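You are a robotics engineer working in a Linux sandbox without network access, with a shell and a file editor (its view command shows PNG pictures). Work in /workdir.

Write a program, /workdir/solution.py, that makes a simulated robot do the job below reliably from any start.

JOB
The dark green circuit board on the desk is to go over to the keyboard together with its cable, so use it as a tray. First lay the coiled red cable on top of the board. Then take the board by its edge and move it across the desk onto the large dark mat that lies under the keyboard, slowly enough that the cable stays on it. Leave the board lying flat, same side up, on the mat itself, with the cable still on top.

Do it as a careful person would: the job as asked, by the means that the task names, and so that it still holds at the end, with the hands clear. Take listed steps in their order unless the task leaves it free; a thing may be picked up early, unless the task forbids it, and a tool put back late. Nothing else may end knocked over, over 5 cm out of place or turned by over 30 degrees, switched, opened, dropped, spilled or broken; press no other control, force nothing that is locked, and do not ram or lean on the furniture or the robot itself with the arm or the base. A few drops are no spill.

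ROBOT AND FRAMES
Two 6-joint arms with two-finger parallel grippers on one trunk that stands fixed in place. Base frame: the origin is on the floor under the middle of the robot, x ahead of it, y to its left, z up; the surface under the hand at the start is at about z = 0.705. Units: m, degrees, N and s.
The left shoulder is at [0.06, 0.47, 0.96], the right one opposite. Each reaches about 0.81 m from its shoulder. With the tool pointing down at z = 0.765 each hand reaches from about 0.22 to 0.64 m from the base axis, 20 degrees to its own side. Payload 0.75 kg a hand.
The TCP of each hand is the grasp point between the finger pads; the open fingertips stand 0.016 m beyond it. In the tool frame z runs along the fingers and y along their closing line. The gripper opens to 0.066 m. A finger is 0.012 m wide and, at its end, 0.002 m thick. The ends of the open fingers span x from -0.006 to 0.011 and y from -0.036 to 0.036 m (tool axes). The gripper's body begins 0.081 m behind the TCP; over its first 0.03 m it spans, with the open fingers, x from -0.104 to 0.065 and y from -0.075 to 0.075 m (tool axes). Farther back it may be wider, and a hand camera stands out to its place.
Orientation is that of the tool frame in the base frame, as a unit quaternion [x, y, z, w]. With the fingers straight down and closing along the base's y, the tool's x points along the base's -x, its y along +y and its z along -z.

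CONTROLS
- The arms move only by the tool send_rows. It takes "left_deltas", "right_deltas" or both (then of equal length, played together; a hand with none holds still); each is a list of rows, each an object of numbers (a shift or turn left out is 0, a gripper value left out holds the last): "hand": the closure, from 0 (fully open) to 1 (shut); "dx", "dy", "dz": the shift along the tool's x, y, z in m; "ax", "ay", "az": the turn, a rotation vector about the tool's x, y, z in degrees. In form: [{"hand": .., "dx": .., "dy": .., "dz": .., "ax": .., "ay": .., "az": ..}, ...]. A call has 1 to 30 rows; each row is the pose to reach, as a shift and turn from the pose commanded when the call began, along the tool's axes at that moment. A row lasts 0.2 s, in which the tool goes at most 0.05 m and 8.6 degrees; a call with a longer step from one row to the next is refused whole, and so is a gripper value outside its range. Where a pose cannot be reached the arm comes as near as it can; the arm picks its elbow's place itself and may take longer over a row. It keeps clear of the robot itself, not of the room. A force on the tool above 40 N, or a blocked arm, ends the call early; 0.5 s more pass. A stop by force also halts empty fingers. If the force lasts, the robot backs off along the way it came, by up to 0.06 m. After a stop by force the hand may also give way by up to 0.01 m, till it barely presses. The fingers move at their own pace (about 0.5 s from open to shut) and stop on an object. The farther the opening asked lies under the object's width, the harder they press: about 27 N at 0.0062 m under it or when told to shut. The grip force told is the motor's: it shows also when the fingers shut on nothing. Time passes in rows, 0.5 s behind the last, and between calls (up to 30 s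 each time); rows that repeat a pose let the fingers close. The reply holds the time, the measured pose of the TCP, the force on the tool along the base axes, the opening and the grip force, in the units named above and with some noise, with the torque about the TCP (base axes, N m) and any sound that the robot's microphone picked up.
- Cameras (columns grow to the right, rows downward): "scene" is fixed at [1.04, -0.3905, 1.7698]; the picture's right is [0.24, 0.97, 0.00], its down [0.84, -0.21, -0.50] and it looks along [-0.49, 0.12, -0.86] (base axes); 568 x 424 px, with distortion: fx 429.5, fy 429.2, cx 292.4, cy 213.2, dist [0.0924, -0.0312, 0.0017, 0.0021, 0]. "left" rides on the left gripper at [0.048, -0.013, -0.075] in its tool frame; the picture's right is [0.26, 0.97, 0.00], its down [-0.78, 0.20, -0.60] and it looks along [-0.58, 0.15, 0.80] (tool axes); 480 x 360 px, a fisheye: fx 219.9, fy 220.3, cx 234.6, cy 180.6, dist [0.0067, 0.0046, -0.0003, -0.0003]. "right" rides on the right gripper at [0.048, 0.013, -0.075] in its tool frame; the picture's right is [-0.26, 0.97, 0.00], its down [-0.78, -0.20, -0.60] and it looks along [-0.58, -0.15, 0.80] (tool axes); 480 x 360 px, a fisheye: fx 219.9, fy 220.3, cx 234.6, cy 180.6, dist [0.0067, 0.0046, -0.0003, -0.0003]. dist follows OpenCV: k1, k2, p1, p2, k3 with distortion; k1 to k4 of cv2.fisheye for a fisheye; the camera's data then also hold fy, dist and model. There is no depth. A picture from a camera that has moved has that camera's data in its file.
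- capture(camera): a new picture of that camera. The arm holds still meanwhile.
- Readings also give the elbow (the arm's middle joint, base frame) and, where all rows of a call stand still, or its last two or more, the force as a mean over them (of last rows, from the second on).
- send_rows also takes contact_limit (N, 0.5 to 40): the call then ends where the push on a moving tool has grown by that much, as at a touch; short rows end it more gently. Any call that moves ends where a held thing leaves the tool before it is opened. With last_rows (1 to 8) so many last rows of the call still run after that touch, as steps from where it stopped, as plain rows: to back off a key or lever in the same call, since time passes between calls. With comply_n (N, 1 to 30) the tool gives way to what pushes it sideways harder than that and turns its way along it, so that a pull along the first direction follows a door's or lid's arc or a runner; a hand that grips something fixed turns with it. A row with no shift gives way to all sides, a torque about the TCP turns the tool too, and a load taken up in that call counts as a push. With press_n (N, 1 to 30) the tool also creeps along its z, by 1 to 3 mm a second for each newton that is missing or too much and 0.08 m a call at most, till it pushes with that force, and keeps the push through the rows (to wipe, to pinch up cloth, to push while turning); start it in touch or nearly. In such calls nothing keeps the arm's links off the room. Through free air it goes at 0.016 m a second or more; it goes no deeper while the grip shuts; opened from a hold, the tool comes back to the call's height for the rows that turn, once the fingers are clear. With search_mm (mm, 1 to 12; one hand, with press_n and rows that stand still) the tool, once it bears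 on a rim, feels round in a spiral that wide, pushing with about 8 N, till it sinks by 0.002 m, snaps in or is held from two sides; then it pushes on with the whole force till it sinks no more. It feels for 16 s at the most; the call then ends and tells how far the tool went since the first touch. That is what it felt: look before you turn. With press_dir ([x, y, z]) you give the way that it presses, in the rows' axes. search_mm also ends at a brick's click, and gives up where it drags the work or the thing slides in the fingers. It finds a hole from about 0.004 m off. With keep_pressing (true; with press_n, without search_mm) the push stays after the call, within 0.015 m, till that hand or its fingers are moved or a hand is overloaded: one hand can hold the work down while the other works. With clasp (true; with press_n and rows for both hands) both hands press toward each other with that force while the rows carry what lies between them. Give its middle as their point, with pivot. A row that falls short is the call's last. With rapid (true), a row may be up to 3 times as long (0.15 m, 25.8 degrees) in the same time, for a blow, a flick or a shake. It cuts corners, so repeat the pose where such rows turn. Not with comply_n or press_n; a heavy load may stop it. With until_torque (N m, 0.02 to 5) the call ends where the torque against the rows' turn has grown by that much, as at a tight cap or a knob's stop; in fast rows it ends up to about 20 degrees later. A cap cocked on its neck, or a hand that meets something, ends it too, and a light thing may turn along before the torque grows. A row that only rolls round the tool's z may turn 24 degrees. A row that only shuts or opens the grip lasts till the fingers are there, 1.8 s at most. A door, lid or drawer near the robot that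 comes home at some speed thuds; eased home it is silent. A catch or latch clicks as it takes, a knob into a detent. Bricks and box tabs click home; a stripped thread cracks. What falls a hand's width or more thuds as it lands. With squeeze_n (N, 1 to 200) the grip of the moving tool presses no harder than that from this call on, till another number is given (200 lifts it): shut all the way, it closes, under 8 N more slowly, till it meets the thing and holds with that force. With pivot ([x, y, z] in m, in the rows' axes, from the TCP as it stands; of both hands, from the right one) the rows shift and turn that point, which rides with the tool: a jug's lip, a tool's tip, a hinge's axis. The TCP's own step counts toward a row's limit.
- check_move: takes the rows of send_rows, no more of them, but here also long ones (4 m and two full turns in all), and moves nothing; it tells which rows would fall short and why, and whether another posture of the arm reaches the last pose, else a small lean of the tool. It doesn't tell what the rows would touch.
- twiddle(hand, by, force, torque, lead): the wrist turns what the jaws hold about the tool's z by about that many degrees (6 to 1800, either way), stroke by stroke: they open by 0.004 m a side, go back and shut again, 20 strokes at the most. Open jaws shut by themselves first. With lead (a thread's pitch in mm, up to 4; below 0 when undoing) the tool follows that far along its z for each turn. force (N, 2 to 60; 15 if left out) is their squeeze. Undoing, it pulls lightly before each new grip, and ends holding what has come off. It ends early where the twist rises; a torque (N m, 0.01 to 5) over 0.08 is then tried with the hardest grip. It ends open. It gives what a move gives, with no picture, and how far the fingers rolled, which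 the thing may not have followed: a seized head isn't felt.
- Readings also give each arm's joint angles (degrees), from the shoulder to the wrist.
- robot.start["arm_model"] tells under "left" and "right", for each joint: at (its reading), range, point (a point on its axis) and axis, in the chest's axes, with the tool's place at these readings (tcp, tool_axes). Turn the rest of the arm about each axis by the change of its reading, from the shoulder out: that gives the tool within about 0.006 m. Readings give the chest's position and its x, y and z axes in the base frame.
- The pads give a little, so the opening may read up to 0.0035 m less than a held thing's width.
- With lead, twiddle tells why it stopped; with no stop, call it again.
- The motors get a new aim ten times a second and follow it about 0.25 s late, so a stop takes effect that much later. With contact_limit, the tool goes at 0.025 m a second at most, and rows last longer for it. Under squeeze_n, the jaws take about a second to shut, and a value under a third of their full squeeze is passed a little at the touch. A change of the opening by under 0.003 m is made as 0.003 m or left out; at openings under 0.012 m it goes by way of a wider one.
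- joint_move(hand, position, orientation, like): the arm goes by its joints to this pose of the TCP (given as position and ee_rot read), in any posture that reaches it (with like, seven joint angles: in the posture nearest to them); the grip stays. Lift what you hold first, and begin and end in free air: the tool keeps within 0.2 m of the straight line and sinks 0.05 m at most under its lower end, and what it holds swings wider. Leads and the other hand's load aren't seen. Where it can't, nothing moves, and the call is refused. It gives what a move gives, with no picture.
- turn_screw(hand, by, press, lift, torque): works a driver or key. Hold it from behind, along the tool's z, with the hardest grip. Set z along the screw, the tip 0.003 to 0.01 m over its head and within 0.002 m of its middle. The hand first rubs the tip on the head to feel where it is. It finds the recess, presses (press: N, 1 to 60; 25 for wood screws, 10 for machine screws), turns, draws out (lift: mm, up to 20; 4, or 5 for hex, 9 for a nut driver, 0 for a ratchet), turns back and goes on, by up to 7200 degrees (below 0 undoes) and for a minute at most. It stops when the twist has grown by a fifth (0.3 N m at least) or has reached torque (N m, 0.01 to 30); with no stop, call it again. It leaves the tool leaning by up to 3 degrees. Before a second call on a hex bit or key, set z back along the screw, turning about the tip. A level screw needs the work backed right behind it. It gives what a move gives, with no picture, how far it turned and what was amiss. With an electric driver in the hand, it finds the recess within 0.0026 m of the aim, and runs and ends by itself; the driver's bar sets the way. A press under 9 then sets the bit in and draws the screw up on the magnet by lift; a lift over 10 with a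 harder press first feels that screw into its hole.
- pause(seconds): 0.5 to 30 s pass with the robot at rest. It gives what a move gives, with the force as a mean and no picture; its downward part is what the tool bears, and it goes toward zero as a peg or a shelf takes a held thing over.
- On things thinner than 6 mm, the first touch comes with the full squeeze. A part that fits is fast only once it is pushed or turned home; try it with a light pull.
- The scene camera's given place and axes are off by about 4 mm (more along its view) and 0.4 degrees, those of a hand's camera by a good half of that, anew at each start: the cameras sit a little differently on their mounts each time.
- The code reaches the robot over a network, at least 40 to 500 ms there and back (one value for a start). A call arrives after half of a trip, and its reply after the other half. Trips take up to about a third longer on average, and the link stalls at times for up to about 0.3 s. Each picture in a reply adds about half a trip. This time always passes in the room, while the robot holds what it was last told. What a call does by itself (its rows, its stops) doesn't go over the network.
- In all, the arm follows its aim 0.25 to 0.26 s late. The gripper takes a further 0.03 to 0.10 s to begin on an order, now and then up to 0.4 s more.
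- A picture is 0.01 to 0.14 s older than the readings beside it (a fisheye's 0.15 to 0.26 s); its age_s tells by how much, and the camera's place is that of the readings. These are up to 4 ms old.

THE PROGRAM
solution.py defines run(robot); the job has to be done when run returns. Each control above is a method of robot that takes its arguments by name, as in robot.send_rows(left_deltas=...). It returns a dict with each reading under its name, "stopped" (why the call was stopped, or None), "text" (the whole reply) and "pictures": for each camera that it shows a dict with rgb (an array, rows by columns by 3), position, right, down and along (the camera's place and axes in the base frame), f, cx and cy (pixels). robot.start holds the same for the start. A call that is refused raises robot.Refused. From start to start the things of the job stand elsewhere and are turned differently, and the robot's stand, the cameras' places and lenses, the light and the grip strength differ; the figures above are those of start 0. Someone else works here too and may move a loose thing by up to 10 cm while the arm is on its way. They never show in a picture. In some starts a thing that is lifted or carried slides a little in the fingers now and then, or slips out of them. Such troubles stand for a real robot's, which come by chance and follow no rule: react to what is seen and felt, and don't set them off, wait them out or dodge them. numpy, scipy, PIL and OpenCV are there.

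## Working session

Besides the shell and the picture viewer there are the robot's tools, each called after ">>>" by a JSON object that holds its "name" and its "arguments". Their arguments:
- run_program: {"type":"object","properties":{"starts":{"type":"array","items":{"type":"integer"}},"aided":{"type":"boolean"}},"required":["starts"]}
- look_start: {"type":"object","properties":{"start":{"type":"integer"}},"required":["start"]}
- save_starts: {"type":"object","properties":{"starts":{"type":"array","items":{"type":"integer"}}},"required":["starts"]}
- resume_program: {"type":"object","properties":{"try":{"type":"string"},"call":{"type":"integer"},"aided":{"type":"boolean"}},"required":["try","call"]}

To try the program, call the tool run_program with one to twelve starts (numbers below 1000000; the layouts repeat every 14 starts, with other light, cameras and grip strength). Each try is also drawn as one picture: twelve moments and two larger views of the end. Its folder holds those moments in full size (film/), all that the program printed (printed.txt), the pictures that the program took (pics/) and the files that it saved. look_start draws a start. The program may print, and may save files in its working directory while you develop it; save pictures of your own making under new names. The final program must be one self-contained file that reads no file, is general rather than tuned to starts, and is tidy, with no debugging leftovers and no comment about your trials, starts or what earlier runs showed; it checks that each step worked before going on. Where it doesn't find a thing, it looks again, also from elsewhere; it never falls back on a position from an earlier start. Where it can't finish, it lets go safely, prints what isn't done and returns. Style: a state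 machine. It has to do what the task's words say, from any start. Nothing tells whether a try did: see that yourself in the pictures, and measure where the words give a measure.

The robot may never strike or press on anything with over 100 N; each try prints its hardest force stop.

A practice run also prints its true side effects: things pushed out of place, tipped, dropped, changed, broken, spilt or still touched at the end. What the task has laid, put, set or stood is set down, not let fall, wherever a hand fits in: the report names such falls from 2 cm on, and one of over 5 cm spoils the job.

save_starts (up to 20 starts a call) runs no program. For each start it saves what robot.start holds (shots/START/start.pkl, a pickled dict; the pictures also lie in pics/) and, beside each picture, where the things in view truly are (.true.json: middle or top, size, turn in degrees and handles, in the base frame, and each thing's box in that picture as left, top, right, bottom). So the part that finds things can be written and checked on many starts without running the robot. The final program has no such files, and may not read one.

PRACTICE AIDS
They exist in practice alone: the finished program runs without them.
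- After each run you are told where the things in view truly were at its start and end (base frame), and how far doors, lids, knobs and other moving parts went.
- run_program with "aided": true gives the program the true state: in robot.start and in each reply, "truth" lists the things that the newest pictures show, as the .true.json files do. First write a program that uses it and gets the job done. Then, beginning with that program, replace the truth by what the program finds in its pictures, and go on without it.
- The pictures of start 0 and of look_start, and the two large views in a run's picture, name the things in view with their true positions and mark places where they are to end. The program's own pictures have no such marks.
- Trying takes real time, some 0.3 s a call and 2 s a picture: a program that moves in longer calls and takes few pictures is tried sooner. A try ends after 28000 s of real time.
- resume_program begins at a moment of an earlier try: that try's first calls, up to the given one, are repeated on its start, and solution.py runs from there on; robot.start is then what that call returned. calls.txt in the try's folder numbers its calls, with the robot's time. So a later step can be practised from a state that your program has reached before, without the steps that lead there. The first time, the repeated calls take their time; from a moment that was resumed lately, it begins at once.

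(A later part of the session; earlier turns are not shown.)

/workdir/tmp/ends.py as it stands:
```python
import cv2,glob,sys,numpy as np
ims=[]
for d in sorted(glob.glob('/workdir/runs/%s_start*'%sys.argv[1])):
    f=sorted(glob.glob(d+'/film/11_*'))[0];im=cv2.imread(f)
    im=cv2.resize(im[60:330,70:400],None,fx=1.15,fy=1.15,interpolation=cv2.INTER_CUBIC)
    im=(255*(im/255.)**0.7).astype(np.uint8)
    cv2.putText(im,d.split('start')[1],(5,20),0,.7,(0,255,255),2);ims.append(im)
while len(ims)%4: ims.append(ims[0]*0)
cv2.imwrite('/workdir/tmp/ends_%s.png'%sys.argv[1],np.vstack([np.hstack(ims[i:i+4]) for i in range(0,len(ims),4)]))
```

>>> {"name": "run_program", "arguments": {"starts": [1407,1408,1409,1410,1411,1412,1413]}}

```text
start 1407: the program ran to its end; ended at 141 s after 66 calls; force stops 0; side effects: none; picture: runs/020_start1407/film.png
truly, at the start (base frame, m): coiled cable middle [0.408, 0.114, 0.712], turned -51.0 degrees; sound card middle [0.491, 0.321, 0.714], turned -103.0 degrees; desk pad middle [0.417, -0.36, 0.696], turned -90.0 degrees; control key middle [0.486, -0.219, 0.726], slid to -0.0 (shut 0.0, open 0.004); function key middle [0.47, -0.239, 0.726], slid to -0.0 (shut 0.0, open 0.004); alt key middle [0.454, -0.257, 0.726], slid to -0.0 (shut 0.0, open 0.004); shift key middle [0.496, -0.237, 0.727], slid to -0.0 (shut 0.0, open 0.004); letter z key middle [0.476, -0.261, 0.727], slid to -0.0 (shut 0.0, open 0.004); letter x key middle [0.464, -0.275, 0.727], slid to -0.0 (shut 0.0, open 0.004); letter c key middle [0.452, -0.29, 0.727], slid to -0.0 (shut 0.0, open 0.004); space key middle [0.404, -0.317, 0.726], slid to -0.0 (shut 0.0, open 0.004); letter v key middle [0.44, -0.304, 0.727], slid to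 -0.0 (shut 0.0, open 0.004); caps lock key middle [0.514, -0.246, 0.728], slid to -0.0 (shut 0.0, open 0.004); letter a key middle [0.497, -0.266, 0.728], slid to -0.0 (shut 0.0, open 0.004); letter b key middle [0.427, -0.319, 0.727], slid to -0.0 (shut 0.0, open 0.004); letter s key middle [0.485, -0.28, 0.728], slid to -0.0 (shut 0.0, open 0.004)
truly, at the end (base frame, m): coiled cable middle [0.414, -0.081, 0.719], turned 180.0 degrees; sound card middle [0.407, -0.085, 0.716], turned 89.0 degrees; desk pad middle [0.417, -0.36, 0.696], turned -90.0 degrees; second alt key middle [0.353, -0.377, 0.726], slid to -0.0 (shut 0.0, open 0.004); menu key middle [0.338, -0.395, 0.726], slid to -0.0 (shut 0.0, open 0.004); slash key middle [0.366, -0.391, 0.727], slid to -0.0 (shut 0.0, open 0.004); dot key middle [0.378, -0.377, 0.727], slid to -0.0 (shut 0.0, open 0.004); comma key middle [0.391, -0.362, 0.727], slid to -0.0 (shut 0.0, open 0.004); semicolon key middle [0.387, -0.396, 0.728], slid to -0.0 (shut 0.0, open 0.004); second shift key middle [0.343, -0.419, 0.727], slid to -0.0 (shut 0.0, open 0.004); quote key middle [0.375, -0.411, 0.728], slid to -0.0 (shut 0.0, open 0.004); second control key middle [0.321, -0.415, 0.726], slid to -0.0 (shut 0.0, open 0.004); letter l key middle [0.399, -0.382, 0.728], slid to -0.0 (shut 0.0, open 0.004); letter m key middle [0.403, -0.348, 0.727], slid to -0.0 (shut 0.0, open 0.004); enter key middle [0.355, -0.434, 0.728], slid to -0.0 (shut 0.0, open 0.004); letter k key middle [0.411, -0.367, 0.728], slid to -0.0 (shut 0.0, open 0.004)
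truly, parts that move: control key slides from 0 (shut) to 4 (open) mm: -0 at the start, -0 to -0 on the way, -0 at the end; function key slides from 0 (shut) to 4 (open) mm: -0 at the start, -0 to -0 on the way, -0 at the end; alt key slides from 0 (shut) to 4 (open) mm: -0 at the start, -0 to -0 on the way, -0 at the end; shift key slides from 0 (shut) to 4 (open) mm: -0 at the start, -0 to -0 on the way, -0 at the end; letter z key slides from 0 (shut) to 4 (open) mm: -0 at the start, -0 to -0 on the way, -0 at the end; letter x key slides from 0 (shut) to 4 (open) mm: -0 at the start, -0 to -0 on the way, -0 at the end; letter c key slides from 0 (shut) to 4 (open) mm: -0 at the start, -0 to -0 on the way, -0 at the end; space key slides from 0 (shut) to 4 (open) mm: -0 at the start, -0 to -0 on the way, -0 at the end
Done: the board lies on the mat with the cable on top.

start 1408: the program ran to its end; ended at 256 s after 128 calls; force stops 0; side effects: none; picture: runs/020_start1408/film.png
truly, at the start (base frame, m): coiled cable middle [0.45, 0.073, 0.712], turned -7.0 degrees; sound card middle [0.471, 0.23, 0.714], turned -96.0 degrees; desk pad middle [0.417, -0.41, 0.696], turned -90.0 degrees; control key middle [0.486, -0.269, 0.726], slid to -0.0 (shut 0.0, open 0.004); function key middle [0.47, -0.289, 0.726], slid to -0.0 (shut 0.0, open 0.004); alt key middle [0.454, -0.307, 0.726], slid to -0.0 (shut 0.0, open 0.004); shift key middle [0.496, -0.287, 0.727], slid to -0.0 (shut 0.0, open 0.004); letter z key middle [0.476, -0.311, 0.727], slid to -0.0 (shut 0.0, open 0.004); caps lock key middle [0.514, -0.296, 0.728], slid to -0.0 (shut 0.0, open 0.004); letter x key middle [0.464, -0.325, 0.727], slid to -0.0 (shut 0.0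, open 0.004); letter a key middle [0.497, -0.316, 0.728], slid to -0.0 (shut 0.0, open 0.004); letter c key middle [0.452, -0.34, 0.727], slid to -0.0 (shut 0.0, open 0.004); letter s key middle [0.485, -0.33, 0.728], slid to -0.0 (shut 0.0, open 0.004); tab key middle [0.53, -0.306, 0.729], slid to -0.0 (shut 0.0, open 0.004); letter d key middle [0.473, -0.345, 0.728], slid to -0.0 (shut 0.0, open 0.004); letter v key middle [0.44, -0.354, 0.727], slid to -0.0 (shut 0.0, open 0.004)
truly, at the end (base frame, m): coiled cable middle [0.618, -0.161, 0.719], turned -17.0 degrees; sound card middle [0.612, -0.158, 0.716], turned 74.0 degrees; desk pad middle [0.417, -0.41, 0.696], turned -90.0 degrees; space key middle [0.404, -0.367, 0.726], slid to -0.0 (shut 0.0, open 0.004); second alt key middle [0.353, -0.427, 0.726], slid to -0.0 (shut 0.0, open 0.004); comma key middle [0.391, -0.412, 0.727], slid to -0.0 (shut 0.0, open 0.004); letter m key middle [0.403, -0.398, 0.727], slid to -0.0 (shut 0.0, open 0.004); dot key middle [0.378, -0.427, 0.727], slid to -0.0 (shut 0.0, open 0.004); letter n key middle [0.415, -0.383, 0.727], slid to -0.0 (shut 0.0, open 0.004); slash key middle [0.366, -0.441, 0.727], slid to -0.0 (shut 0.0, open 0.004); menu key middle [0.338, -0.445, 0.726], slid to -0.0 (shut 0.0, open 0.004); letter k key middle [0.411, -0.417, 0.728], slid to -0.0 (shut 0.0, open 0.004); letter b key middle [0.427, -0.369, 0.727], slid to -0.0 (shut 0.0, open 0.004); letter l key middle [0.399, -0.432, 0.728], slid to -0.0 (shut 0.0, open 0.004); letter j key middle [0.424, -0.403, 0.728], slid to -0.0 (shut 0.0, open 0.004); semicolon key middle [0.387, -0.446, 0.728], slid to -0.0 (shut 0.0, open 0.004)
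truly, parts that move: control key slides from 0 (shut) to 4 (open) mm: -0 at the start, -0 to -0 on the way, -0 at the end; function key slides from 0 (shut) to 4 (open) mm: -0 at the start, -0 to -0 on the way, -0 at the end; alt key slides from 0 (shut) to 4 (open) mm: -0 at the start, -0 to -0 on the way, -0 at the end; shift key slides from 0 (shut) to 4 (open) mm: -0 at the start, -0 to -0 on the way, -0 at the end; letter z key slides from 0 (shut) to 4 (open) mm: -0 at the start, -0 to -0 on the way, -0 at the end; caps lock key slides from 0 (shut) to 4 (open) mm: -0 at the start, -0 to -0 on the way, -0 at the end; letter x key slides from 0 (shut) to 4 (open) mm: -0 at the start, -0 to -0 on the way, -0 at the end; letter a key slides from 0 (shut) to 4 (open) mm: -0 at the start, -0 to -0 on the way, -0 at the end
move_board: the left arm was stopped: stopped in row 6 (left hand): the held thing left the tool; the commanded pose is now the measured one
Done: the board lies on the mat with the cable on top.

start 1409: the program ran to its end; ended at 220 s after 113 calls; force stops 0; side effects: none; picture: runs/020_start1409/film.png
truly, at the start (base frame, m): coiled cable middle [0.437, 0.014, 0.712], turned -102.0 degrees; sound card middle [0.413, 0.219, 0.714], turned 156.0 degrees; desk pad middle [0.417, -0.46, 0.696], turned -90.0 degrees; control key middle [0.486, -0.319, 0.726], slid to -0.0 (shut 0.0, open 0.004); function key middle [0.47, -0.339, 0.726], slid to -0.0 (shut 0.0, open 0.004); shift key middle [0.496, -0.337, 0.727], slid to -0.0 (shut 0.0, open 0.004); alt key middle [0.454, -0.357, 0.726], slid to -0.0 (shut 0.0, open 0.004); caps lock key middle [0.514, -0.346, 0.728], slid to -0.0 (shut 0.0, open 0.004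); letter z key middle [0.476, -0.361, 0.727], slid to -0.0 (shut 0.0, open 0.004); letter a key middle [0.497, -0.366, 0.728], slid to -0.0 (shut 0.0, open 0.004); tab key middle [0.53, -0.356, 0.729], slid to -0.0 (shut 0.0, open 0.004); letter x key middle [0.464, -0.375, 0.727], slid to -0.0 (shut 0.0, open 0.004); letter s key middle [0.485, -0.38, 0.728], slid to -0.0 (shut 0.0, open 0.004); letter q key middle [0.515, -0.374, 0.729], slid to -0.0 (shut 0.0, open 0.004); letter c key middle [0.452, -0.39, 0.727], slid to -0.0 (shut 0.0, open 0.004); tick key middle [0.547, -0.365, 0.73], slid to -0.0 (shut 0.0, open 0.004)
truly, at the end (base frame, m): coiled cable middle [0.613, -0.221, 0.718], turned -20.0 degrees; sound card middle [0.601, -0.216, 0.716], turned 60.0 degrees; desk pad middle [0.417, -0.46, 0.696], turned -90.0 degrees; space key middle [0.404, -0.417, 0.726], slid to -0.0 (shut 0.0, open 0.004); letter n key middle [0.415, -0.433, 0.727], slid to -0.0 (shut 0.0, open 0.004); letter b key middle [0.427, -0.419, 0.727], slid to -0.0 (shut 0.0, open 0.004); letter m key middle [0.403, -0.448, 0.727], slid to -0.0 (shut 0.0, open 0.004); letter v key middle [0.44, -0.404, 0.727], slid to -0.0 (shut 0.0, open 0.004); comma key middle [0.391, -0.462, 0.727], slid to -0.0 (shut 0.0, open 0.004); second alt key middle [0.353, -0.477, 0.726], slid to -0.0 (shut 0.0, open 0.004); letter c key middle [0.452, -0.39, 0.727], slid to -0.0 (shut 0.0, open 0.004); alt key middle [0.454, -0.357, 0.726], slid to -0.0 (shut 0.0, open 0.004); dot key middle [0.378, -0.477, 0.727], slid to -0.0 (shut 0.0, open 0.004); letter h key middle [0.436, -0.438, 0.728], slid to -0.0 (shut 0.0, open 0.004); letter j key middle [0.424, -0.453, 0.728], slid to -0.0 (shut 0.0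, open 0.004); letter g key middle [0.448, -0.424, 0.728], slid to -0.0 (shut 0.0, open 0.004)
truly, parts that move: control key slides from 0 (shut) to 4 (open) mm: -0 at the start, -0 to -0 on the way, -0 at the end; function key slides from 0 (shut) to 4 (open) mm: -0 at the start, -0 to -0 on the way, -0 at the end; shift key slides from 0 (shut) to 4 (open) mm: -0 at the start, -0 to -0 on the way, -0 at the end; alt key slides from 0 (shut) to 4 (open) mm: -0 at the start, -0 to -0 on the way, -0 at the end; caps lock key slides from 0 (shut) to 4 (open) mm: -0 at the start, -0 to -0 on the way, -0 at the end; letter z key slides from 0 (shut) to 4 (open) mm: -0 at the start, -0 to -0 on the way, -0 at the end; letter a key slides from 0 (shut) to 4 (open) mm: -0 at the start, -0 to -0 on the way, -0 at the end; tab key slides from 0 (shut) to 4 (open) mm: -0 at the start, -0 to -0 on the way, -0 at the end
take_cable: the cable is no longer where it was
Done: the board lies on the mat with the cable on top.

start 1410: the program ran to its end; ended at 192 s after 106 calls; force stops 0; side effects: none; picture: runs/020_start1410/film.png
truly, at the start (base frame, m): coiled cable middle [0.409, 0.076, 0.712], turned 84.0 degrees; sound card middle [0.476, 0.254, 0.714], turned -68.0 degrees; desk pad middle [0.417, -0.41, 0.696], turned -90.0 degrees; control key middle [0.486, -0.269, 0.726], slid to -0.0 (shut 0.0, open 0.004); function key middle [0.47, -0.289, 0.726], slid to -0.0 (shut 0.0, open 0.004); alt key middle [0.454, -0.307, 0.726], slid to -0.0 (shut 0.0, open 0.004); shift key middle [0.496, -0.287, 0.727], slid to -0.0 (shut 0.0, open 0.004); letter z key middle [0.476, -0.311, 0.727], slid to -0.0 (shut 0.0, open 0.004); letter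 x key middle [0.464, -0.325, 0.727], slid to -0.0 (shut 0.0, open 0.004); caps lock key middle [0.514, -0.296, 0.728], slid to -0.0 (shut 0.0, open 0.004); letter a key middle [0.497, -0.316, 0.728], slid to -0.0 (shut 0.0, open 0.004); letter c key middle [0.452, -0.34, 0.727], slid to -0.0 (shut 0.0, open 0.004); letter s key middle [0.485, -0.33, 0.728], slid to -0.0 (shut 0.0, open 0.004); letter v key middle [0.44, -0.354, 0.727], slid to -0.0 (shut 0.0, open 0.004); letter d key middle [0.473, -0.345, 0.728], slid to -0.0 (shut 0.0, open 0.004); tab key middle [0.53, -0.306, 0.729], slid to -0.0 (shut 0.0, open 0.004)
truly, at the end (base frame, m): coiled cable middle [0.602, -0.15, 0.719], turned -23.0 degrees; sound card middle [0.594, -0.149, 0.716], turned 75.0 degrees; desk pad middle [0.417, -0.41, 0.696], turned -90.0 degrees; space key middle [0.404, -0.368, 0.726], slid to -0.0 (shut 0.0, open 0.004); second alt key middle [0.353, -0.428, 0.726], slid to -0.0 (shut 0.0, open 0.004); comma key middle [0.391, -0.413, 0.727], slid to -0.0 (shut 0.0, open 0.004); letter m key middle [0.403, -0.398, 0.727], slid to -0.0 (shut 0.0, open 0.004); dot key middle [0.379, -0.427, 0.727], slid to -0.0 (shut 0.0, open 0.004); letter n key middle [0.415, -0.384, 0.727], slid to -0.0 (shut 0.0, open 0.004); slash key middle [0.366, -0.442, 0.727], slid to -0.0 (shut 0.0, open 0.004); letter b key middle [0.428, -0.369, 0.727], slid to -0.0 (shut 0.0, open 0.004); menu key middle [0.338, -0.446, 0.726], slid to -0.0 (shut 0.0, open 0.004); letter k key middle [0.411, -0.418, 0.728], slid to -0.0 (shut 0.0, open 0.004); letter l key middle [0.399, -0.432, 0.728], slid to -0.0 (shut 0.0, open 0.004); letter j key middle [0.424, -0.403, 0.728], slid to -0.0 (shut 0.0, open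 0.004); semicolon key middle [0.387, -0.447, 0.728], slid to -0.0 (shut 0.0, open 0.004)
truly, parts that move: control key slides from 0 (shut) to 4 (open) mm: -0 at the start, -0 to -0 on the way, -0 at the end; function key slides from 0 (shut) to 4 (open) mm: -0 at the start, -0 to -0 on the way, -0 at the end; alt key slides from 0 (shut) to 4 (open) mm: -0 at the start, -0 to -0 on the way, -0 at the end; shift key slides from 0 (shut) to 4 (open) mm: -0 at the start, -0 to -0 on the way, -0 at the end; letter z key slides from 0 (shut) to 4 (open) mm: -0 at the start, -0 to -0 on the way, -0 at the end; letter x key slides from 0 (shut) to 4 (open) mm: -0 at the start, -0 to -0 on the way, -0 at the end; caps lock key slides from 0 (shut) to 4 (open) mm: -0 at the start, -0 to -0 on the way, -0 at the end; letter a key slides from 0 (shut) to 4 (open) mm: -0 at the start, -0 to -0 on the way, -0 at the end
Done: the board lies on the mat with the cable on top.

start 1411: the program ran to its end; ended at 186 s after 104 calls; force stops 0; side effects: none; picture: runs/020_start1411/film.png
truly, at the start (base frame, m): coiled cable middle [0.525, 0.135, 0.712], turned -12.0 degrees; sound card middle [0.468, 0.312, 0.714], turned 11.0 degrees; desk pad middle [0.517, -0.36, 0.696], turned -90.0 degrees; alt key middle [0.554, -0.258, 0.726], slid to -0.0 (shut 0.0, open 0.004); function key middle [0.57, -0.239, 0.726], slid to -0.0 (shut 0.0, open 0.004); control key middle [0.586, -0.219, 0.726], slid to -0.0 (shut 0.0, open 0.004); space key middle [0.504, -0.317, 0.726], slid to -0.0 (shut 0.0, open 0.004); letter x key middle [0.564, -0.275, 0.727], slid to -0.0 (shut 0.0, open 0.004); letter z key middle [0.576, -0.261, 0.727], slid to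 -0.0 (shut 0.0, open 0.004); letter c key middle [0.552, -0.29, 0.727], slid to -0.0 (shut 0.0, open 0.004); shift key middle [0.596, -0.237, 0.727], slid to -0.0 (shut 0.0, open 0.004); letter v key middle [0.54, -0.304, 0.727], slid to -0.0 (shut 0.0, open 0.004); letter b key middle [0.527, -0.319, 0.727], slid to -0.0 (shut 0.0, open 0.004); letter n key middle [0.515, -0.333, 0.727], slid to -0.0 (shut 0.0, open 0.004); letter m key middle [0.503, -0.348, 0.727], slid to -0.0 (shut 0.0, open 0.004); letter s key middle [0.585, -0.28, 0.728], slid to -0.0 (shut 0.0, open 0.004)
truly, at the end (base frame, m): coiled cable middle [0.518, -0.085, 0.718], turned 5.0 degrees; sound card middle [0.508, -0.084, 0.716], turned 91.0 degrees; desk pad middle [0.517, -0.36, 0.696], turned -90.0 degrees; second control key middle [0.421, -0.416, 0.726], slid to -0.0 (shut 0.0, open 0.004); back arrow key middle [0.402, -0.438, 0.726], slid to -0.0 (shut 0.0, open 0.004); down arrow key middle [0.39, -0.453, 0.726], slid to -0.0 (shut 0.0, open 0.004); menu key middle [0.438, -0.396, 0.726], slid to -0.0 (shut 0.0, open 0.004); forward arrow key middle [0.378, -0.467, 0.726], slid to -0.0 (shut 0.0, open 0.004); second alt key middle [0.453, -0.377, 0.726], slid to -0.0 (shut 0.0, open 0.004); second shift key middle [0.443, -0.419, 0.727], slid to -0.0 (shut 0.0, open 0.004); up arrow key middle [0.404, -0.465, 0.727], slid to -0.0 (shut 0.0, open 0.004); slash key middle [0.466, -0.391, 0.727], slid to -0.0 (shut 0.0, open 0.004); keypad zero key middle [0.356, -0.493, 0.726], slid to -0.0 (shut 0.0, open 0.004); enter key middle [0.455, -0.435, 0.728], slid to -0.0 (shut 0.0, open 0.004); dot key middle [0.478, -0.377, 0.727], slid to -0.0 (shut 0.0, open 0.004); keypad one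 key middle [0.376, -0.498, 0.727], slid to -0.0 (shut 0.0, open 0.004)
truly, parts that move: alt key slides from 0 (shut) to 4 (open) mm: -0 at the start, -0 to -0 on the way, -0 at the end; function key slides from 0 (shut) to 4 (open) mm: -0 at the start, -0 to -0 on the way, -0 at the end; control key slides from 0 (shut) to 4 (open) mm: -0 at the start, -0 to -0 on the way, -0 at the end; space key slides from 0 (shut) to 4 (open) mm: -0 at the start, -0 to -0 on the way, -0 at the end; letter x key slides from 0 (shut) to 4 (open) mm: -0 at the start, -0 to -0 on the way, -0 at the end; letter z key slides from 0 (shut) to 4 (open) mm: -0 at the start, -0 to -0 on the way, -0 at the end; letter c key slides from 0 (shut) to 4 (open) mm: -0 at the start, -0 to -0 on the way, -0 at the end; shift key slides from 0 (shut) to 4 (open) mm: -0 at the start, -0 to -0 on the way, -0 at the end
Done: the board lies on the mat with the cable on top.

start 1412: the program ran to its end; ended at 242 s after 111 calls; force stops 0; side effects: none; picture: runs/020_start1412/film.png
truly, at the start (base frame, m): coiled cable middle [0.402, 0.047, 0.712], turned 117.0 degrees; sound card middle [0.385, 0.252, 0.714], turned -81.0 degrees; desk pad middle [0.417, -0.46, 0.696], turned -90.0 degrees; control key middle [0.486, -0.319, 0.726], slid to -0.0 (shut 0.0, open 0.004); function key middle [0.469, -0.339, 0.726], slid to -0.0 (shut 0.0, open 0.004); alt key middle [0.454, -0.358, 0.726], slid to -0.0 (shut 0.0, open 0.004); shift key middle [0.496, -0.337, 0.727], slid to -0.0 (shut 0.0, open 0.004); letter z key middle [0.476, -0.361, 0.727], slid to -0.0 (shut 0.0, open 0.004); caps lock key middle [0.514, -0.346, 0.728], slid to -0.0 (shut 0.0, open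 0.004); letter x key middle [0.464, -0.375, 0.727], slid to -0.0 (shut 0.0, open 0.004); letter a key middle [0.497, -0.366, 0.728], slid to -0.0 (shut 0.0, open 0.004); letter c key middle [0.452, -0.39, 0.727], slid to -0.0 (shut 0.0, open 0.004); letter s key middle [0.485, -0.38, 0.728], slid to -0.0 (shut 0.0, open 0.004); tab key middle [0.53, -0.356, 0.729], slid to -0.0 (shut 0.0, open 0.004); letter v key middle [0.44, -0.404, 0.727], slid to -0.0 (shut 0.0, open 0.004); letter d key middle [0.472, -0.395, 0.728], slid to -0.0 (shut 0.0, open 0.004)
truly, at the end (base frame, m): coiled cable middle [0.603, -0.223, 0.719], turned -32.0 degrees; sound card middle [0.599, -0.217, 0.716], turned 60.0 degrees; desk pad middle [0.417, -0.46, 0.696], turned -90.0 degrees; space key middle [0.404, -0.417, 0.726], slid to -0.0 (shut 0.0, open 0.004); letter n key middle [0.415, -0.433, 0.727], slid to -0.0 (shut 0.0, open 0.004); letter b key middle [0.427, -0.419, 0.727], slid to -0.0 (shut 0.0, open 0.004); letter m key middle [0.403, -0.448, 0.727], slid to -0.0 (shut 0.0, open 0.004); letter v key middle [0.44, -0.404, 0.727], slid to -0.0 (shut 0.0, open 0.004); comma key middle [0.391, -0.462, 0.727], slid to -0.0 (shut 0.0, open 0.004); second alt key middle [0.353, -0.477, 0.726], slid to -0.0 (shut 0.0, open 0.004); letter c key middle [0.452, -0.39, 0.727], slid to -0.0 (shut 0.0, open 0.004); dot key middle [0.378, -0.477, 0.727], slid to -0.0 (shut 0.0, open 0.004); alt key middle [0.454, -0.358, 0.726], slid to -0.0 (shut 0.0, open 0.004); letter h key middle [0.436, -0.438, 0.728], slid to -0.0 (shut 0.0, open 0.004); letter j key middle [0.423, -0.453, 0.728], slid to -0.0 (shut 0.0, open 0.004); letter g key middle [0.448, -0.424, 0.728], slid to -0.0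 (shut 0.0, open 0.004)
truly, parts that move: control key slides from 0 (shut) to 4 (open) mm: -0 at the start, -0 to -0 on the way, -0 at the end; function key slides from 0 (shut) to 4 (open) mm: -0 at the start, -0 to -0 on the way, -0 at the end; alt key slides from 0 (shut) to 4 (open) mm: -0 at the start, -0 to -0 on the way, -0 at the end; shift key slides from 0 (shut) to 4 (open) mm: -0 at the start, -0 to -0 on the way, -0 at the end; letter z key slides from 0 (shut) to 4 (open) mm: -0 at the start, -0 to -0 on the way, -0 at the end; caps lock key slides from 0 (shut) to 4 (open) mm: -0 at the start, -0 to -0 on the way, -0 at the end; letter x key slides from 0 (shut) to 4 (open) mm: -0 at the start, -0 to -0 on the way, -0 at the end; letter a key slides from 0 (shut) to 4 (open) mm: -0 at the start, -0 to -0 on the way, -0 at the end
Done: the board lies on the mat with the cable on top.

start 1413: the program ran to its end; ended at 377 s after 190 calls; force stops 3, the hardest at 40 N; side effects: none; picture: runs/020_start1413/film.png
truly, at the start (base frame, m): coiled cable middle [0.448, 0.088, 0.712], turned 6.0 degrees; sound card middle [0.423, 0.299, 0.714], turned -66.0 degrees; desk pad middle [0.417, -0.41, 0.696], turned -90.0 degrees; control key middle [0.486, -0.269, 0.726], slid to -0.0 (shut 0.0, open 0.004); function key middle [0.469, -0.289, 0.726], slid to -0.0 (shut 0.0, open 0.004); alt key middle [0.454, -0.308, 0.726], slid to -0.0 (shut 0.0, open 0.004); shift key middle [0.496, -0.287, 0.727], slid to -0.0 (shut 0.0, open 0.004); caps lock key middle [0.514, -0.296, 0.728], slid to -0.0 (shut 0.0, open 0.004); space key middle [0.404, -0.367, 0.726], slid to -0.0 (shut 0.0, open 0.004); tab key middle [0.53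, -0.306, 0.729], slid to -0.0 (shut 0.0, open 0.004); letter n key middle [0.415, -0.383, 0.727], slid to -0.0 (shut 0.0, open 0.004); letter m key middle [0.403, -0.398, 0.727], slid to -0.0 (shut 0.0, open 0.004); tick key middle [0.547, -0.315, 0.73], slid to -0.0 (shut 0.0, open 0.004); comma key middle [0.391, -0.412, 0.727], slid to -0.0 (shut 0.0, open 0.004); letter j key middle [0.423, -0.403, 0.728], slid to -0.0 (shut 0.0, open 0.004)
truly, at the end (base frame, m): coiled cable middle [0.598, -0.181, 0.718], turned -40.0 degrees; sound card middle [0.591, -0.165, 0.716], turned 60.0 degrees; desk pad middle [0.417, -0.41, 0.696], turned -90.0 degrees; second alt key middle [0.353, -0.427, 0.726], slid to -0.0 (shut 0.0, open 0.004); space key middle [0.404, -0.367, 0.726], slid to -0.0 (shut 0.0, open 0.004); comma key middle [0.391, -0.412, 0.727], slid to -0.0 (shut 0.0, open 0.004); dot key middle [0.378, -0.427, 0.727], slid to -0.0 (shut 0.0, open 0.004); letter m key middle [0.403, -0.398, 0.727], slid to -0.0 (shut 0.0, open 0.004); slash key middle [0.366, -0.441, 0.727], slid to -0.0 (shut 0.0, open 0.004); menu key middle [0.338, -0.446, 0.726], slid to -0.0 (shut 0.0, open 0.004); letter n key middle [0.415, -0.383, 0.727], slid to -0.0 (shut 0.0, open 0.004); letter l key middle [0.399, -0.432, 0.728], slid to -0.0 (shut 0.0, open 0.004); letter k key middle [0.411, -0.417, 0.728], slid to -0.0 (shut 0.0, open 0.004); letter b key middle [0.427, -0.369, 0.727], slid to -0.0 (shut 0.0, open 0.004); semicolon key middle [0.387, -0.446, 0.728], slid to -0.0 (shut 0.0, open 0.004); letter j key middle [0.423, -0.403, 0.728], slid to -0.0 (shut 0.0, open 0.004)
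truly, parts that move: control key slides from 0 (shut) to 4 (open) mm: -0 at the start, -0 to -0 on the way, -0 at the end; function key slides from 0 (shut) to 4 (open) mm: -0 at the start, -0 to -0 on the way, -0 at the end; alt key slides from 0 (shut) to 4 (open) mm: -0 at the start, -0 to -0 on the way, -0 at the end; shift key slides from 0 (shut) to 4 (open) mm: -0 at the start, -0 to -0 on the way, -0 at the end; caps lock key slides from 0 (shut) to 4 (open) mm: -0 at the start, -0 to -0 on the way, -0 at the end; space key slides from 0 (shut) to 4 (open) mm: -0 at the start, -0 to -0 on the way, -0 at the end; tab key slides from 0 (shut) to 4 (open) mm: -0 at the start, -0 to -0 on the way, -0 at the end; letter n key slides from 0 (shut) to 4 (open) mm: -0 at the start, -0 to -0 on the way, -0 at the end
move_board: the board is slipping from the fingers
move_board: the board is slipping from the fingers
take_board: the right arm was stopped: stopped in row 4 (right hand): the force on the tool passed its limit at 40 N (the readings are from after the stop); the commanded pose is now the measured one
inspect: the right arm was stopped: stopped in row 6 (right hand): the force on the tool passed its limit at 40 N (the readings are from after the stop); the commanded pose is now the measured one
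inspect: the right arm was stopped: stopped in row 4 (right hand): the force on the tool passed its limit at 40 N (the readings are from after the stop); the commanded pose is now the measured one
move_board: the board is slipping from the fingers
move_board: the right arm was stopped: stopped in row 4 (right hand): the held thing left the tool; the commanded pose is now the measured one
Done: the board lies on the mat with the cable on top.
```

```bash
cd /workdir && cat >> tmp/final_notes.txt <<'E'
run 020 (same md5) starts 1407-1413: all ended on mat, no side effects. 1408 board slip-out; 1409 cable moved; 1413: 3 slides + slip-out + 3 force stops at 40 N (take_board, inspect x2)
E
python3 tmp/ends.py 020; ls runs/020_start1413 runs/020_start1413/pics | head -100; cat runs/020_start1413/calls.txt | cut -c1-220 | sed -n 60,195p
```

```text
runs/020_start1413:
calls.txt
film
film.png
pics
printed.txt
solution.py

runs/020_start1413/pics:
000_left.json
000_left.png
000_right.json
000_right.png
000_scene.json
000_scene.png
004_left.json
004_left.png
007_left.json
007_left.png
010_left.json
010_left.png
013_left.json
013_left.png
016_left.json
016_left.png
018_left.json
018_left.png
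021_left.json
021_left.png
023_left.json
023_left.png
027_left.json
027_left.png
030_left.json
030_left.png
033_left.json
033_left.png
040_left.json
040_left.png
049_left.json
049_left.png
052_left.json
052_left.png
054_left.json
054_left.png
057_left.json
057_left.png
059_left.json
059_left.png
061_left.json
061_left.png
064_left.json
064_left.png
072_left.json
072_left.png
076_left.json
076_left.png
079_left.json
079_left.png
081_left.json
081_left.png
083_left.json
083_left.png
086_left.json
086_left.png
088_left.json
088_left.png
090_left.json
090_left.png
093_left.json
093_left.png
095_left.json
095_left.png
097_left.json
097_left.png
100_left.json
100_left.png
106_left.json
106_left.png
110_right.json
110_right.png
113_right.json
113_right.png
116_right.json
116_right.png
118_right.json
118_right.png
120_right.json
120_right.png
123_right.json
123_right.png
125_right.json
125_right.png
127_right.json
127_right.png
130_right.json
130_right.png
133_right.json
133_right.png
135_right.json
60 133.7 s send_rows
61 133.9 s capture
62 135.8 s send_rows
63 136.0 s capture
64 138.2 s send_rows
65 138.5 s capture
66 140.5 s send_rows
67 140.7 s capture
68 144.1 s send_rows
69 144.4 s capture
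70 148.0 s send_rows
71 148.2 s capture
72 151.8 s send_rows
73 152.1 s capture
74 155.7 s send_rows
75 156.0 s capture
76 158.3 s send_rows
77 158.6 s capture
78 160.4 s send_rows
79 162.3 s send_rows
80 165.3 s send_rows
81 168.3 s send_rows
82 168.6 s capture
83 173.4 s send_rows
84 178.2 s send_rows
85 178.5 s capture
86 182.8 s send_rows
87 186.7 s send_rows
88 187.0 s capture
89 192.1 s send_rows
90 192.3 s capture
91 196.0 s send_rows
92 196.3 s capture
93 200.0 s send_rows
94 200.3 s capture
95 202.8 s send_rows
96 203.1 s capture
97 205.4 s send_rows
98 205.7 s capture
99 211.1 s send_rows
100 211.3 s capture
101 213.8 s send_rows
102 214.1 s capture
103 216.3 s send_rows
104 217.7 s send_rows
105 217.9 s capture
106 219.6 s send_rows
107 219.9 s capture
108 222.3 s send_rows
109 222.5 s capture
110 224.7 s send_rows
111 225.0 s capture
112 227.0 s send_rows
113 227.3 s capture
114 229.0 s send_rows
115 231.5 s send_rows
116 233.4 s send_rows
117 236.4 s send_rows
118 239.6 s send_rows
119 239.9 s capture
120 246.5 s send_rows
121 248.0 s send_rows
122 249.9 s send_rows
123 251.4 s send_rows
124 256.4 s send_rows
125 256.7 s capture
126 261.8 s send_rows
127 262.1 s capture
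128 264.6 s send_rows
129 264.8 s capture
130 267.1 s send_rows
131 267.3 s capture
132 269.1 s send_rows
133 269.4 s capture
134 271.8 s send_rows
135 272.0 s capture
136 275.9 s send_rows
137 276.1 s capture
138 279.5 s send_rows
139 279.8 s capture
140 283.2 s send_rows
141 283.4 s capture
142 285.4 s send_rows
143 287.8 s send_rows
144 289.8 s send_rows
145 292.5 s send_rows
146 296.7 s send_rows
147 297.0 s capture
148 302.3 s send_rows
149 306.1 s send_rows
150 306.3 s capture
151 308.8 s send_rows
152 309.1 s capture
153 311.3 s send_rows
154 311.6 s capture
155 313.4 s send_rows
156 313.6 s capture
157 316.3 s send_rows
158 316.5 s capture
159 318.5 s send_rows
160 318.7 s capture
161 321.7 s send_rows
162 322.0 s capture
163 323.8 s send_rows
164 325.7 s send_rows
165 327.7 s send_rows
166 330.5 s send_rows
167 335.5 s send_rows
168 335.8 s capture
169 342.8 s send_rows
170 343.0 s capture
171 345.6 s send_rows
172 345.8 s capture
173 348.0 s send_rows
174 348.3 s capture
175 350.1 s send_rows
176 350.4 s capture
177 352.8 s send_rows
178 353.1 s capture
179 356.1 s send_rows
180 356.3 s capture
181 359.3 s send_rows
182 359.6 s capture
183 361.8 s send_rows
184 362.0 s capture
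185 364.2 s send_rows
186 366.2 s send_rows
187 369.2 s send_rows
188 372.8 s send_rows
189 373.1 s capture
190 377.0 s send_rows
```

View /workdir/tmp/ends_020.png

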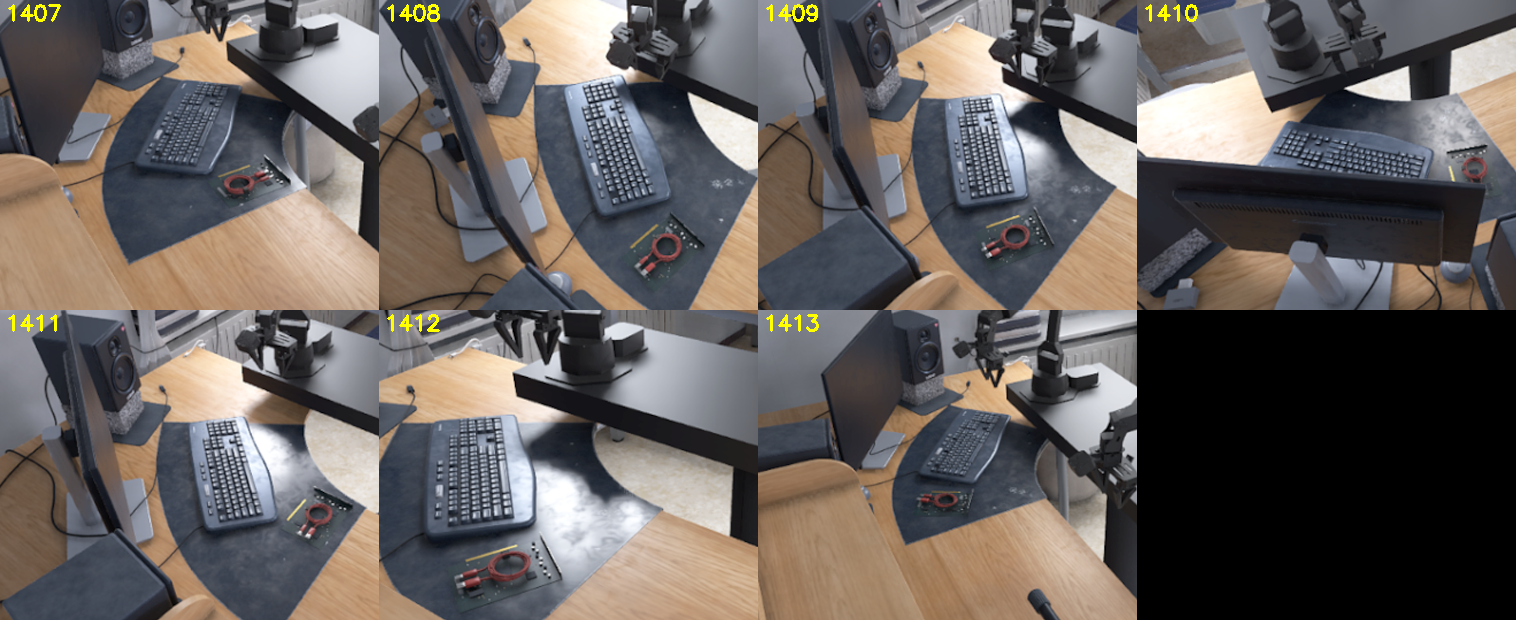

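View /workdir/runs/020_start1413/film.png

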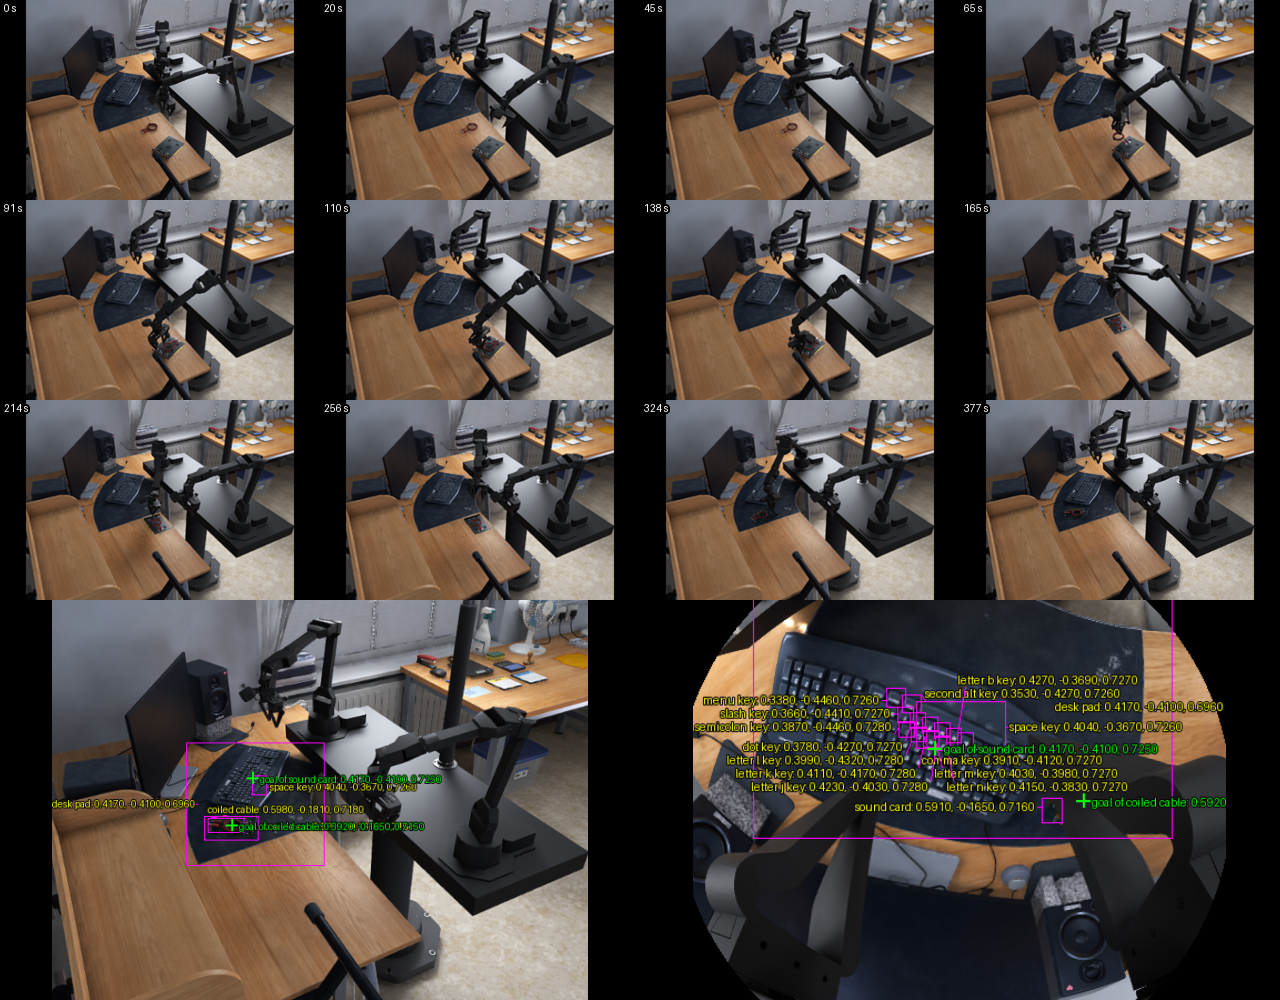

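```bash
cd /workdir && cat src/d_arm.py
```

```text
# ---------------------------------------------------------------- the arms

class Setback(Exception):
    """A step did not work out."""


class Arm:
    """One arm, moved in true poses: joint offsets and joint friction are made up for."""

    JOINTS = [0, 1, 3, 4, 5, 6]
    SAG = np.radians([0, -0.42, 0, 0, 0, 0])
    FRICTION = np.radians([0.15, 0.92, 0.33, 0.1, 0.22, 0.25])
    DEAD_BAND = np.radians(0.06)

    def __init__(self, robot, name):
        self.robot, self.name = robot, name
        model = robot.start["arm_model"][name]
        chest = Pose(robot.start["chest position"], np.transpose(robot.start["chest axes"]))
        self.zero = np.radians(model["at"])[self.JOINTS]
        self.limits = np.radians(model["range"])[self.JOINTS]
        self.pivots = chest.at(model["point"])[self.JOINTS]
        self.axes = (model["axis"] @ chest.R.T)[self.JOINTS]
        self.axes /= np.linalg.norm(self.axes, axis=1, keepdims=True)
        tool_axes = Rotation.from_matrix(np.transpose(model["tool_axes"])).as_matrix()
        self.tool = chest * Pose(model["tcp"], tool_axes)
        self.shoulder = self.pivots[1]
        self.mount = self.tool.inverse() * camera_pose(robot.start["pictures"][name])
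        self.errors = np.zeros(12)
        self.lead = np.array([self.SAG - self.FRICTION, self.SAG + self.FRICTION])
        self.parked = self.aim_lost = False
        self.take_readings(robot.start)
        self.aim, self.command = self.read_pose, self.joints
        self.rest = Pose((0.34, 0.36 * np.sign(self.shoulder[1]), 0.98), hand_down(0))
        self.rest_joints = self.inverse(self.rest, self.joints)

    def forward(self, joints, with_jacobian=False):
        R, shift = np.eye(3), np.zeros(3)
        axes, pivots = np.empty((2, 6, 3))
        for k, angle in enumerate(joints - self.zero):
            axes[k], pivots[k] = R @ self.axes[k], R @ self.pivots[k] + shift
            R = R @ turn(self.axes[k] * angle)
            shift = pivots[k] - R @ self.pivots[k]
        hand = Pose(shift, R) * self.tool
        if with_jacobian:
            return hand, np.vstack([np.cross(axes, hand.p - pivots).T, axes.T])
        return hand

    def inverse(self, goal, joints):
        """The joint angles near the given ones that reach the goal, or None."""
        for _ in range(15):
            hand, jacobian = self.forward(joints, with_jacobian=True)
            error = np.r_[goal.p - hand.p, turn_vector(goal.R @ hand.R.T)]
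            if abs(error).max() < 2e-5:
                return joints
            step = np.linalg.solve(jacobian.T @ jacobian + 1e-7 * np.eye(6), jacobian.T @ error)
            joints = joints + step / max(1.0, abs(step).max() / 0.3)
        return None

    def joints_at(self, read_pose):
        joints = self.inverse(read_pose, self.joints)
        return self.joints if joints is None else joints

    def take_readings(self, reply):
        self.read_pose = Pose(reply[self.name + "_position"],
                              Rotation.from_quat(reply[self.name + "_ee_rot"]).as_matrix())
        self.joints = np.radians(reply[self.name + "_joint angles"])[self.JOINTS]
        self.joints = self.joints_at(self.read_pose)
        self.gap = reply[self.name + "_finger_gap"]

    @property
    def true_joints(self):
        return self.joints + self.errors[:6]

    @property
    def hand(self):
        return self.forward(self.true_joints)

    def camera(self, joints, errors):
        return self.forward(joints + errors[:6]).nudged(errors[6:]) * self.mount

    def view(self, picture):
        """The picture as a View, and the joint readings at which it was taken."""
        read_hand = camera_pose(picture) * self.mount.inverse()
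        joints = self.joints_at(read_hand)
        view = View(picture, self.camera(joints, self.errors))
        view.hide_fingers(self.forward(joints + self.errors[:6]), self.gap)
        return view, joints

    def look(self):
        return self.view(self.robot.capture(camera=self.name)["pictures"][self.name])

    def wrist(self, hand):
        return hand.p - WRIST_LENGTH * hand.R[:, 2] - self.shoulder

    def posture(self, hand):
        """The wrist's distance and bearing from the shoulder, and the hand's twist."""
        wrist = self.wrist(hand)
        return np.sqrt(wrist @ wrist), heading(wrist), wrap(hand.yaw - heading(wrist))

    def wrist_bend(self, hand):
        """How much steeper the hand stands than the forearm; at zero the wrist locks."""
        wrist, fingers = self.wrist(hand), hand.R[:, 2]
        reach, outward = np.sqrt(wrist @ wrist), wrist[:2] / np.hypot(*wrist[:2])
        forearm_dip = np.arccos(min(1.0, reach / ARM_LENGTH)) - np.arcsin(wrist[2] / reach)
        return np.arctan2(-fingers[2], fingers[:2] @ outward) - forearm_dip

    def line(self, start, goal, stride=25 * MM):
        """Poses, one for each row, on the straight way from start to goal."""
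        swing = sum(self.posture(goal)[1:]) - sum(self.posture(start)[1:])
        rest = np.linalg.norm(turn_vector(turn(-Z * swing) @ goal.R @ start.R.T))
        rows = int(max(np.linalg.norm(goal.p - start.p) / stride, (abs(swing) + rest) / 0.087)) + 1
        return [between(start, goal, swing, row / rows) for row in range(1, rows + 1)]

    def solve(self, poses, joints, margin=0.06):
        """The joint angles along the poses, that far within their limits, or None."""
        path = []
        for pose in poses:
            before, joints = joints, self.inverse(pose, joints)
            if (joints is None or abs(joints - before).max() > 0.45
                    or (joints < self.limits[:, 0] + margin).any()
                    or (joints > self.limits[:, 1] - margin).any()):
                return None
            path.append(joints)
        return path

    def can_follow(self, poses):
        """Whether the arm can pass through the poses when it comes from its place of rest."""
        return bool(self.solve(self.line(self.rest, poses[0]) + poses[1:], self.rest_joints))

    def send(self, aims, gap=None):
        rows = []
        for aim in aims:
            step = self.aim.step_to(aim)
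            row = dict(zip(("dx", "dy", "dz", "ax", "ay", "az"),
                           map(float, np.r_[step[:3], np.degrees(step[3:])])))
            if gap is not None:
                row["hand"] = float(np.clip(1 - gap / FULL_GAP, 0, 1))
            rows.append(row)
        reply = self.robot.send_rows(**{self.name + "_deltas": rows})
        self.take_readings(reply)
        self.aim = aims[-1]
        if reply["stopped"]:
            self.aim, self.command, self.aim_lost = self.read_pose, self.joints, True
            raise Setback(f"the {self.name} arm was stopped: {reply['stopped']}")

    def follow(self, poses, gap=None, free=True):
        """Pass through the poses; in free air, learn how far each joint trails its command."""
        path = self.solve(poses, self.true_joints, margin=0.02)
        if path is None:
            raise Setback(f"the {self.name} arm can't reach that far")
        self.parked = False
        reached, command, rising = self.joints, self.command, np.full(6, -1)
        commands = []
        for wanted in path - self.errors[:6]:
            moving = abs(wanted - reached) > self.DEAD_BAND
            rising = np.where(moving, wanted > reached, rising)
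            before = command
            command = np.where(moving, wanted + self.lead[rising, range(6)], command)
            reached = np.where(moving, wanted, reached)
            shift, turned = np.linalg.norm(
                self.forward(before).step_to(self.forward(command)).reshape(2, 3), axis=1)
            rows = int(max(shift / ROW_SHIFT, turned / ROW_TURN)) + 1
            commands += list(np.linspace(before, command, rows + 1)[1:])
        commands += [command] * 2
        for part in np.array_split(commands, -(-len(commands) // 30)):
            self.send([self.forward(joints) for joints in part], gap)
            self.command = part[-1]
        if free:
            self.learn(reached - self.joints, rising)

    def learn(self, lag, rising):
        """Put the joints' lag down to friction or, after a stop, to a wrong idea of the aim."""
        if self.aim_lost:
            self.command = self.command - lag
            self.aim, self.aim_lost = self.forward(self.command), False
            return
        for k in np.flatnonzero(rising >= 0):
            usual = self.SAG[k] + self.FRICTION[k] * (2 * rising[k] - 1)
            lead = self.lead[rising[k], k] + 0.6 * lag[k]
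            self.lead[rising[k], k] = np.clip(lead, usual - 0.018, usual + 0.018)

    def move(self, goal, gap=None, stride=25 * MM, free=True):
        self.follow(self.line(self.hand, goal, stride), gap, free)

    def miss(self, goal):
        """How far the fingertips are from where the goal has them."""
        return self.hand.at(TIP) - goal.at(TIP)

    def hover(self, goal, gap):
        """Come to rest right over the place of a grip."""
        for _ in range(4):
            self.move(goal, gap, stride=8 * MM)
            if np.linalg.norm(self.miss(goal)[:2]) < 3 * MM:
                return

    def descend(self, goal):
        """Lower the fingers all the way to the goal, unless they land on something."""
        for _ in range(3):
            self.move(goal, stride=6 * MM)
            if not 1.2 * MM < self.miss(goal)[2] < 7 * MM:
                return

    def set_gap(self, gap):
        self.send([self.aim] * 3, gap)

    def rise(self, height):
        """Straight up to at least that height."""
        hand = self.hand
        if hand.p[2] < height - 0.01:
            self.move(hand.raised(height - hand.p[2]), stride=15 * MM)

    def park(self):
        if not self.parked:
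            self.rise(TRAVEL_HEIGHT)
            self.move(self.rest, gap=FULL_GAP)
            self.parked = True

    def travel(self, goal):
        """Take the open hand to the goal by way of the height at which nothing is in the way."""
        self.rise(TRAVEL_HEIGHT)
        above = goal.raised(max(0.0, TRAVEL_HEIGHT - goal.p[2]))
        descent = self.line(above, goal)
        if not self.solve(self.line(self.hand, above) + descent, self.true_joints, margin=0.04):
            self.park()
        self.follow(self.line(self.hand, above) + descent, FULL_GAP)

    def looking_at(self, point, distance, twist=0.0, tilt=0.0):
        """A pose within easy reach that points the hand at a place on the desk."""
        bearing = heading(point - self.shoulder)
        for tilt in np.arange(tilt, 0.9, 0.05):
            R = turn(Z * bearing) @ turn(-Y * tilt) @ hand_down(twist)
            hand = Pose(point - distance * R[:, 2], R)
            hand = hand.raised(max(0.0, TRAVEL_HEIGHT - hand.p[2]))
            if self.posture(hand)[0] < EASY_REACH + 0.015:
                break
        return hand


class Estimator:
    """A Kalman filter over the arms' errors, the desk's height and the board's pose."""

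    ARM_SPREAD = np.r_[np.radians([1, 1, 1.2, 3, 3, 3]), [2 * MM] * 3, np.radians([0.25] * 3)]
    SIGHTING_SPREAD = np.r_[[0.5 * MM] * 3, np.radians([0.15] * 3)]
    DESK, BOARD = 24, slice(25, 31)

    def __init__(self, arms):
        self.slots = {arm: slice(12 * k, 12 * k + 12) for k, arm in enumerate(arms)}
        self.mean = np.r_[np.zeros(24), DESK_HEIGHT, np.zeros(6)]
        self.covariance = np.diag(np.r_[self.ARM_SPREAD, self.ARM_SPREAD, 3 * MM, np.ones(6)] ** 2)
        self.board_known = False

    @property
    def desk(self):
        return self.mean[self.DESK]

    def board(self, state):
        x, y, lift, roll, pitch, yaw = state[self.BOARD]
        return Pose((x, y, state[self.DESK] + lift), turn(Z * yaw) @ turn((roll, pitch, 0)))

    def forget_board(self):
        self.board_known = False

    def sight(self, arm, joints, seen, information, on_wood):
        """Take in a sighting of the board; gives its pose, or None if it doesn't lie flat."""
        in_camera = arm.camera(joints, arm.errors).inverse() * seen
        noise = np.linalg.inv(information + np.eye(6)) + np.diag(self.SIGHTING_SPREAD ** 2)

        def misfit(state):
            camera = arm.camera(joints, state[self.slots[arm]])
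            return in_camera.step_to(camera.inverse() * self.board(state))

        if not (self.board_known and self.correct(self.mean, self.covariance, misfit, noise)):
            lift, tilt = (0.0, 0.001) if on_wood else (MAT_THICKNESS / 2, 0.01)
            mean, covariance = self.mean.copy(), self.covariance.copy()
            mean[self.BOARD] = (*seen.p[:2], lift, 0, 0, seen.yaw)
            covariance[self.BOARD] = covariance[:, self.BOARD] = 0
            spread = [0.3, 0.3, lift + 1e-4, tilt, tilt, 1]
            covariance[self.BOARD, self.BOARD] = np.diag(spread) ** 2
            self.board_known = self.correct(mean, covariance, misfit, noise)
        return self.board(self.mean) if self.board_known else None

    def correct(self, prior, covariance, misfit, noise):
        state = prior
        for _ in range(3):
            error = misfit(state)
            slopes = np.transpose([misfit(state + step) - error
                                   for step in 1e-6 * np.eye(len(state))]) / 1e-6
            surprise = error + slopes @ (prior - state)
            weight = np.linalg.inv(slopes @ covariance @ slopes.T + noise)
            gain = covariance @ slopes.T @ weight
            state = prior - gain @ surprise
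        if surprise @ weight @ surprise > 35:
            return False
        covariance = covariance - gain @ slopes @ covariance
        self.mean, self.covariance = state, (covariance + covariance.T) / 2
        for arm, slot in self.slots.items():
            arm.errors = state[slot]
        return True
```

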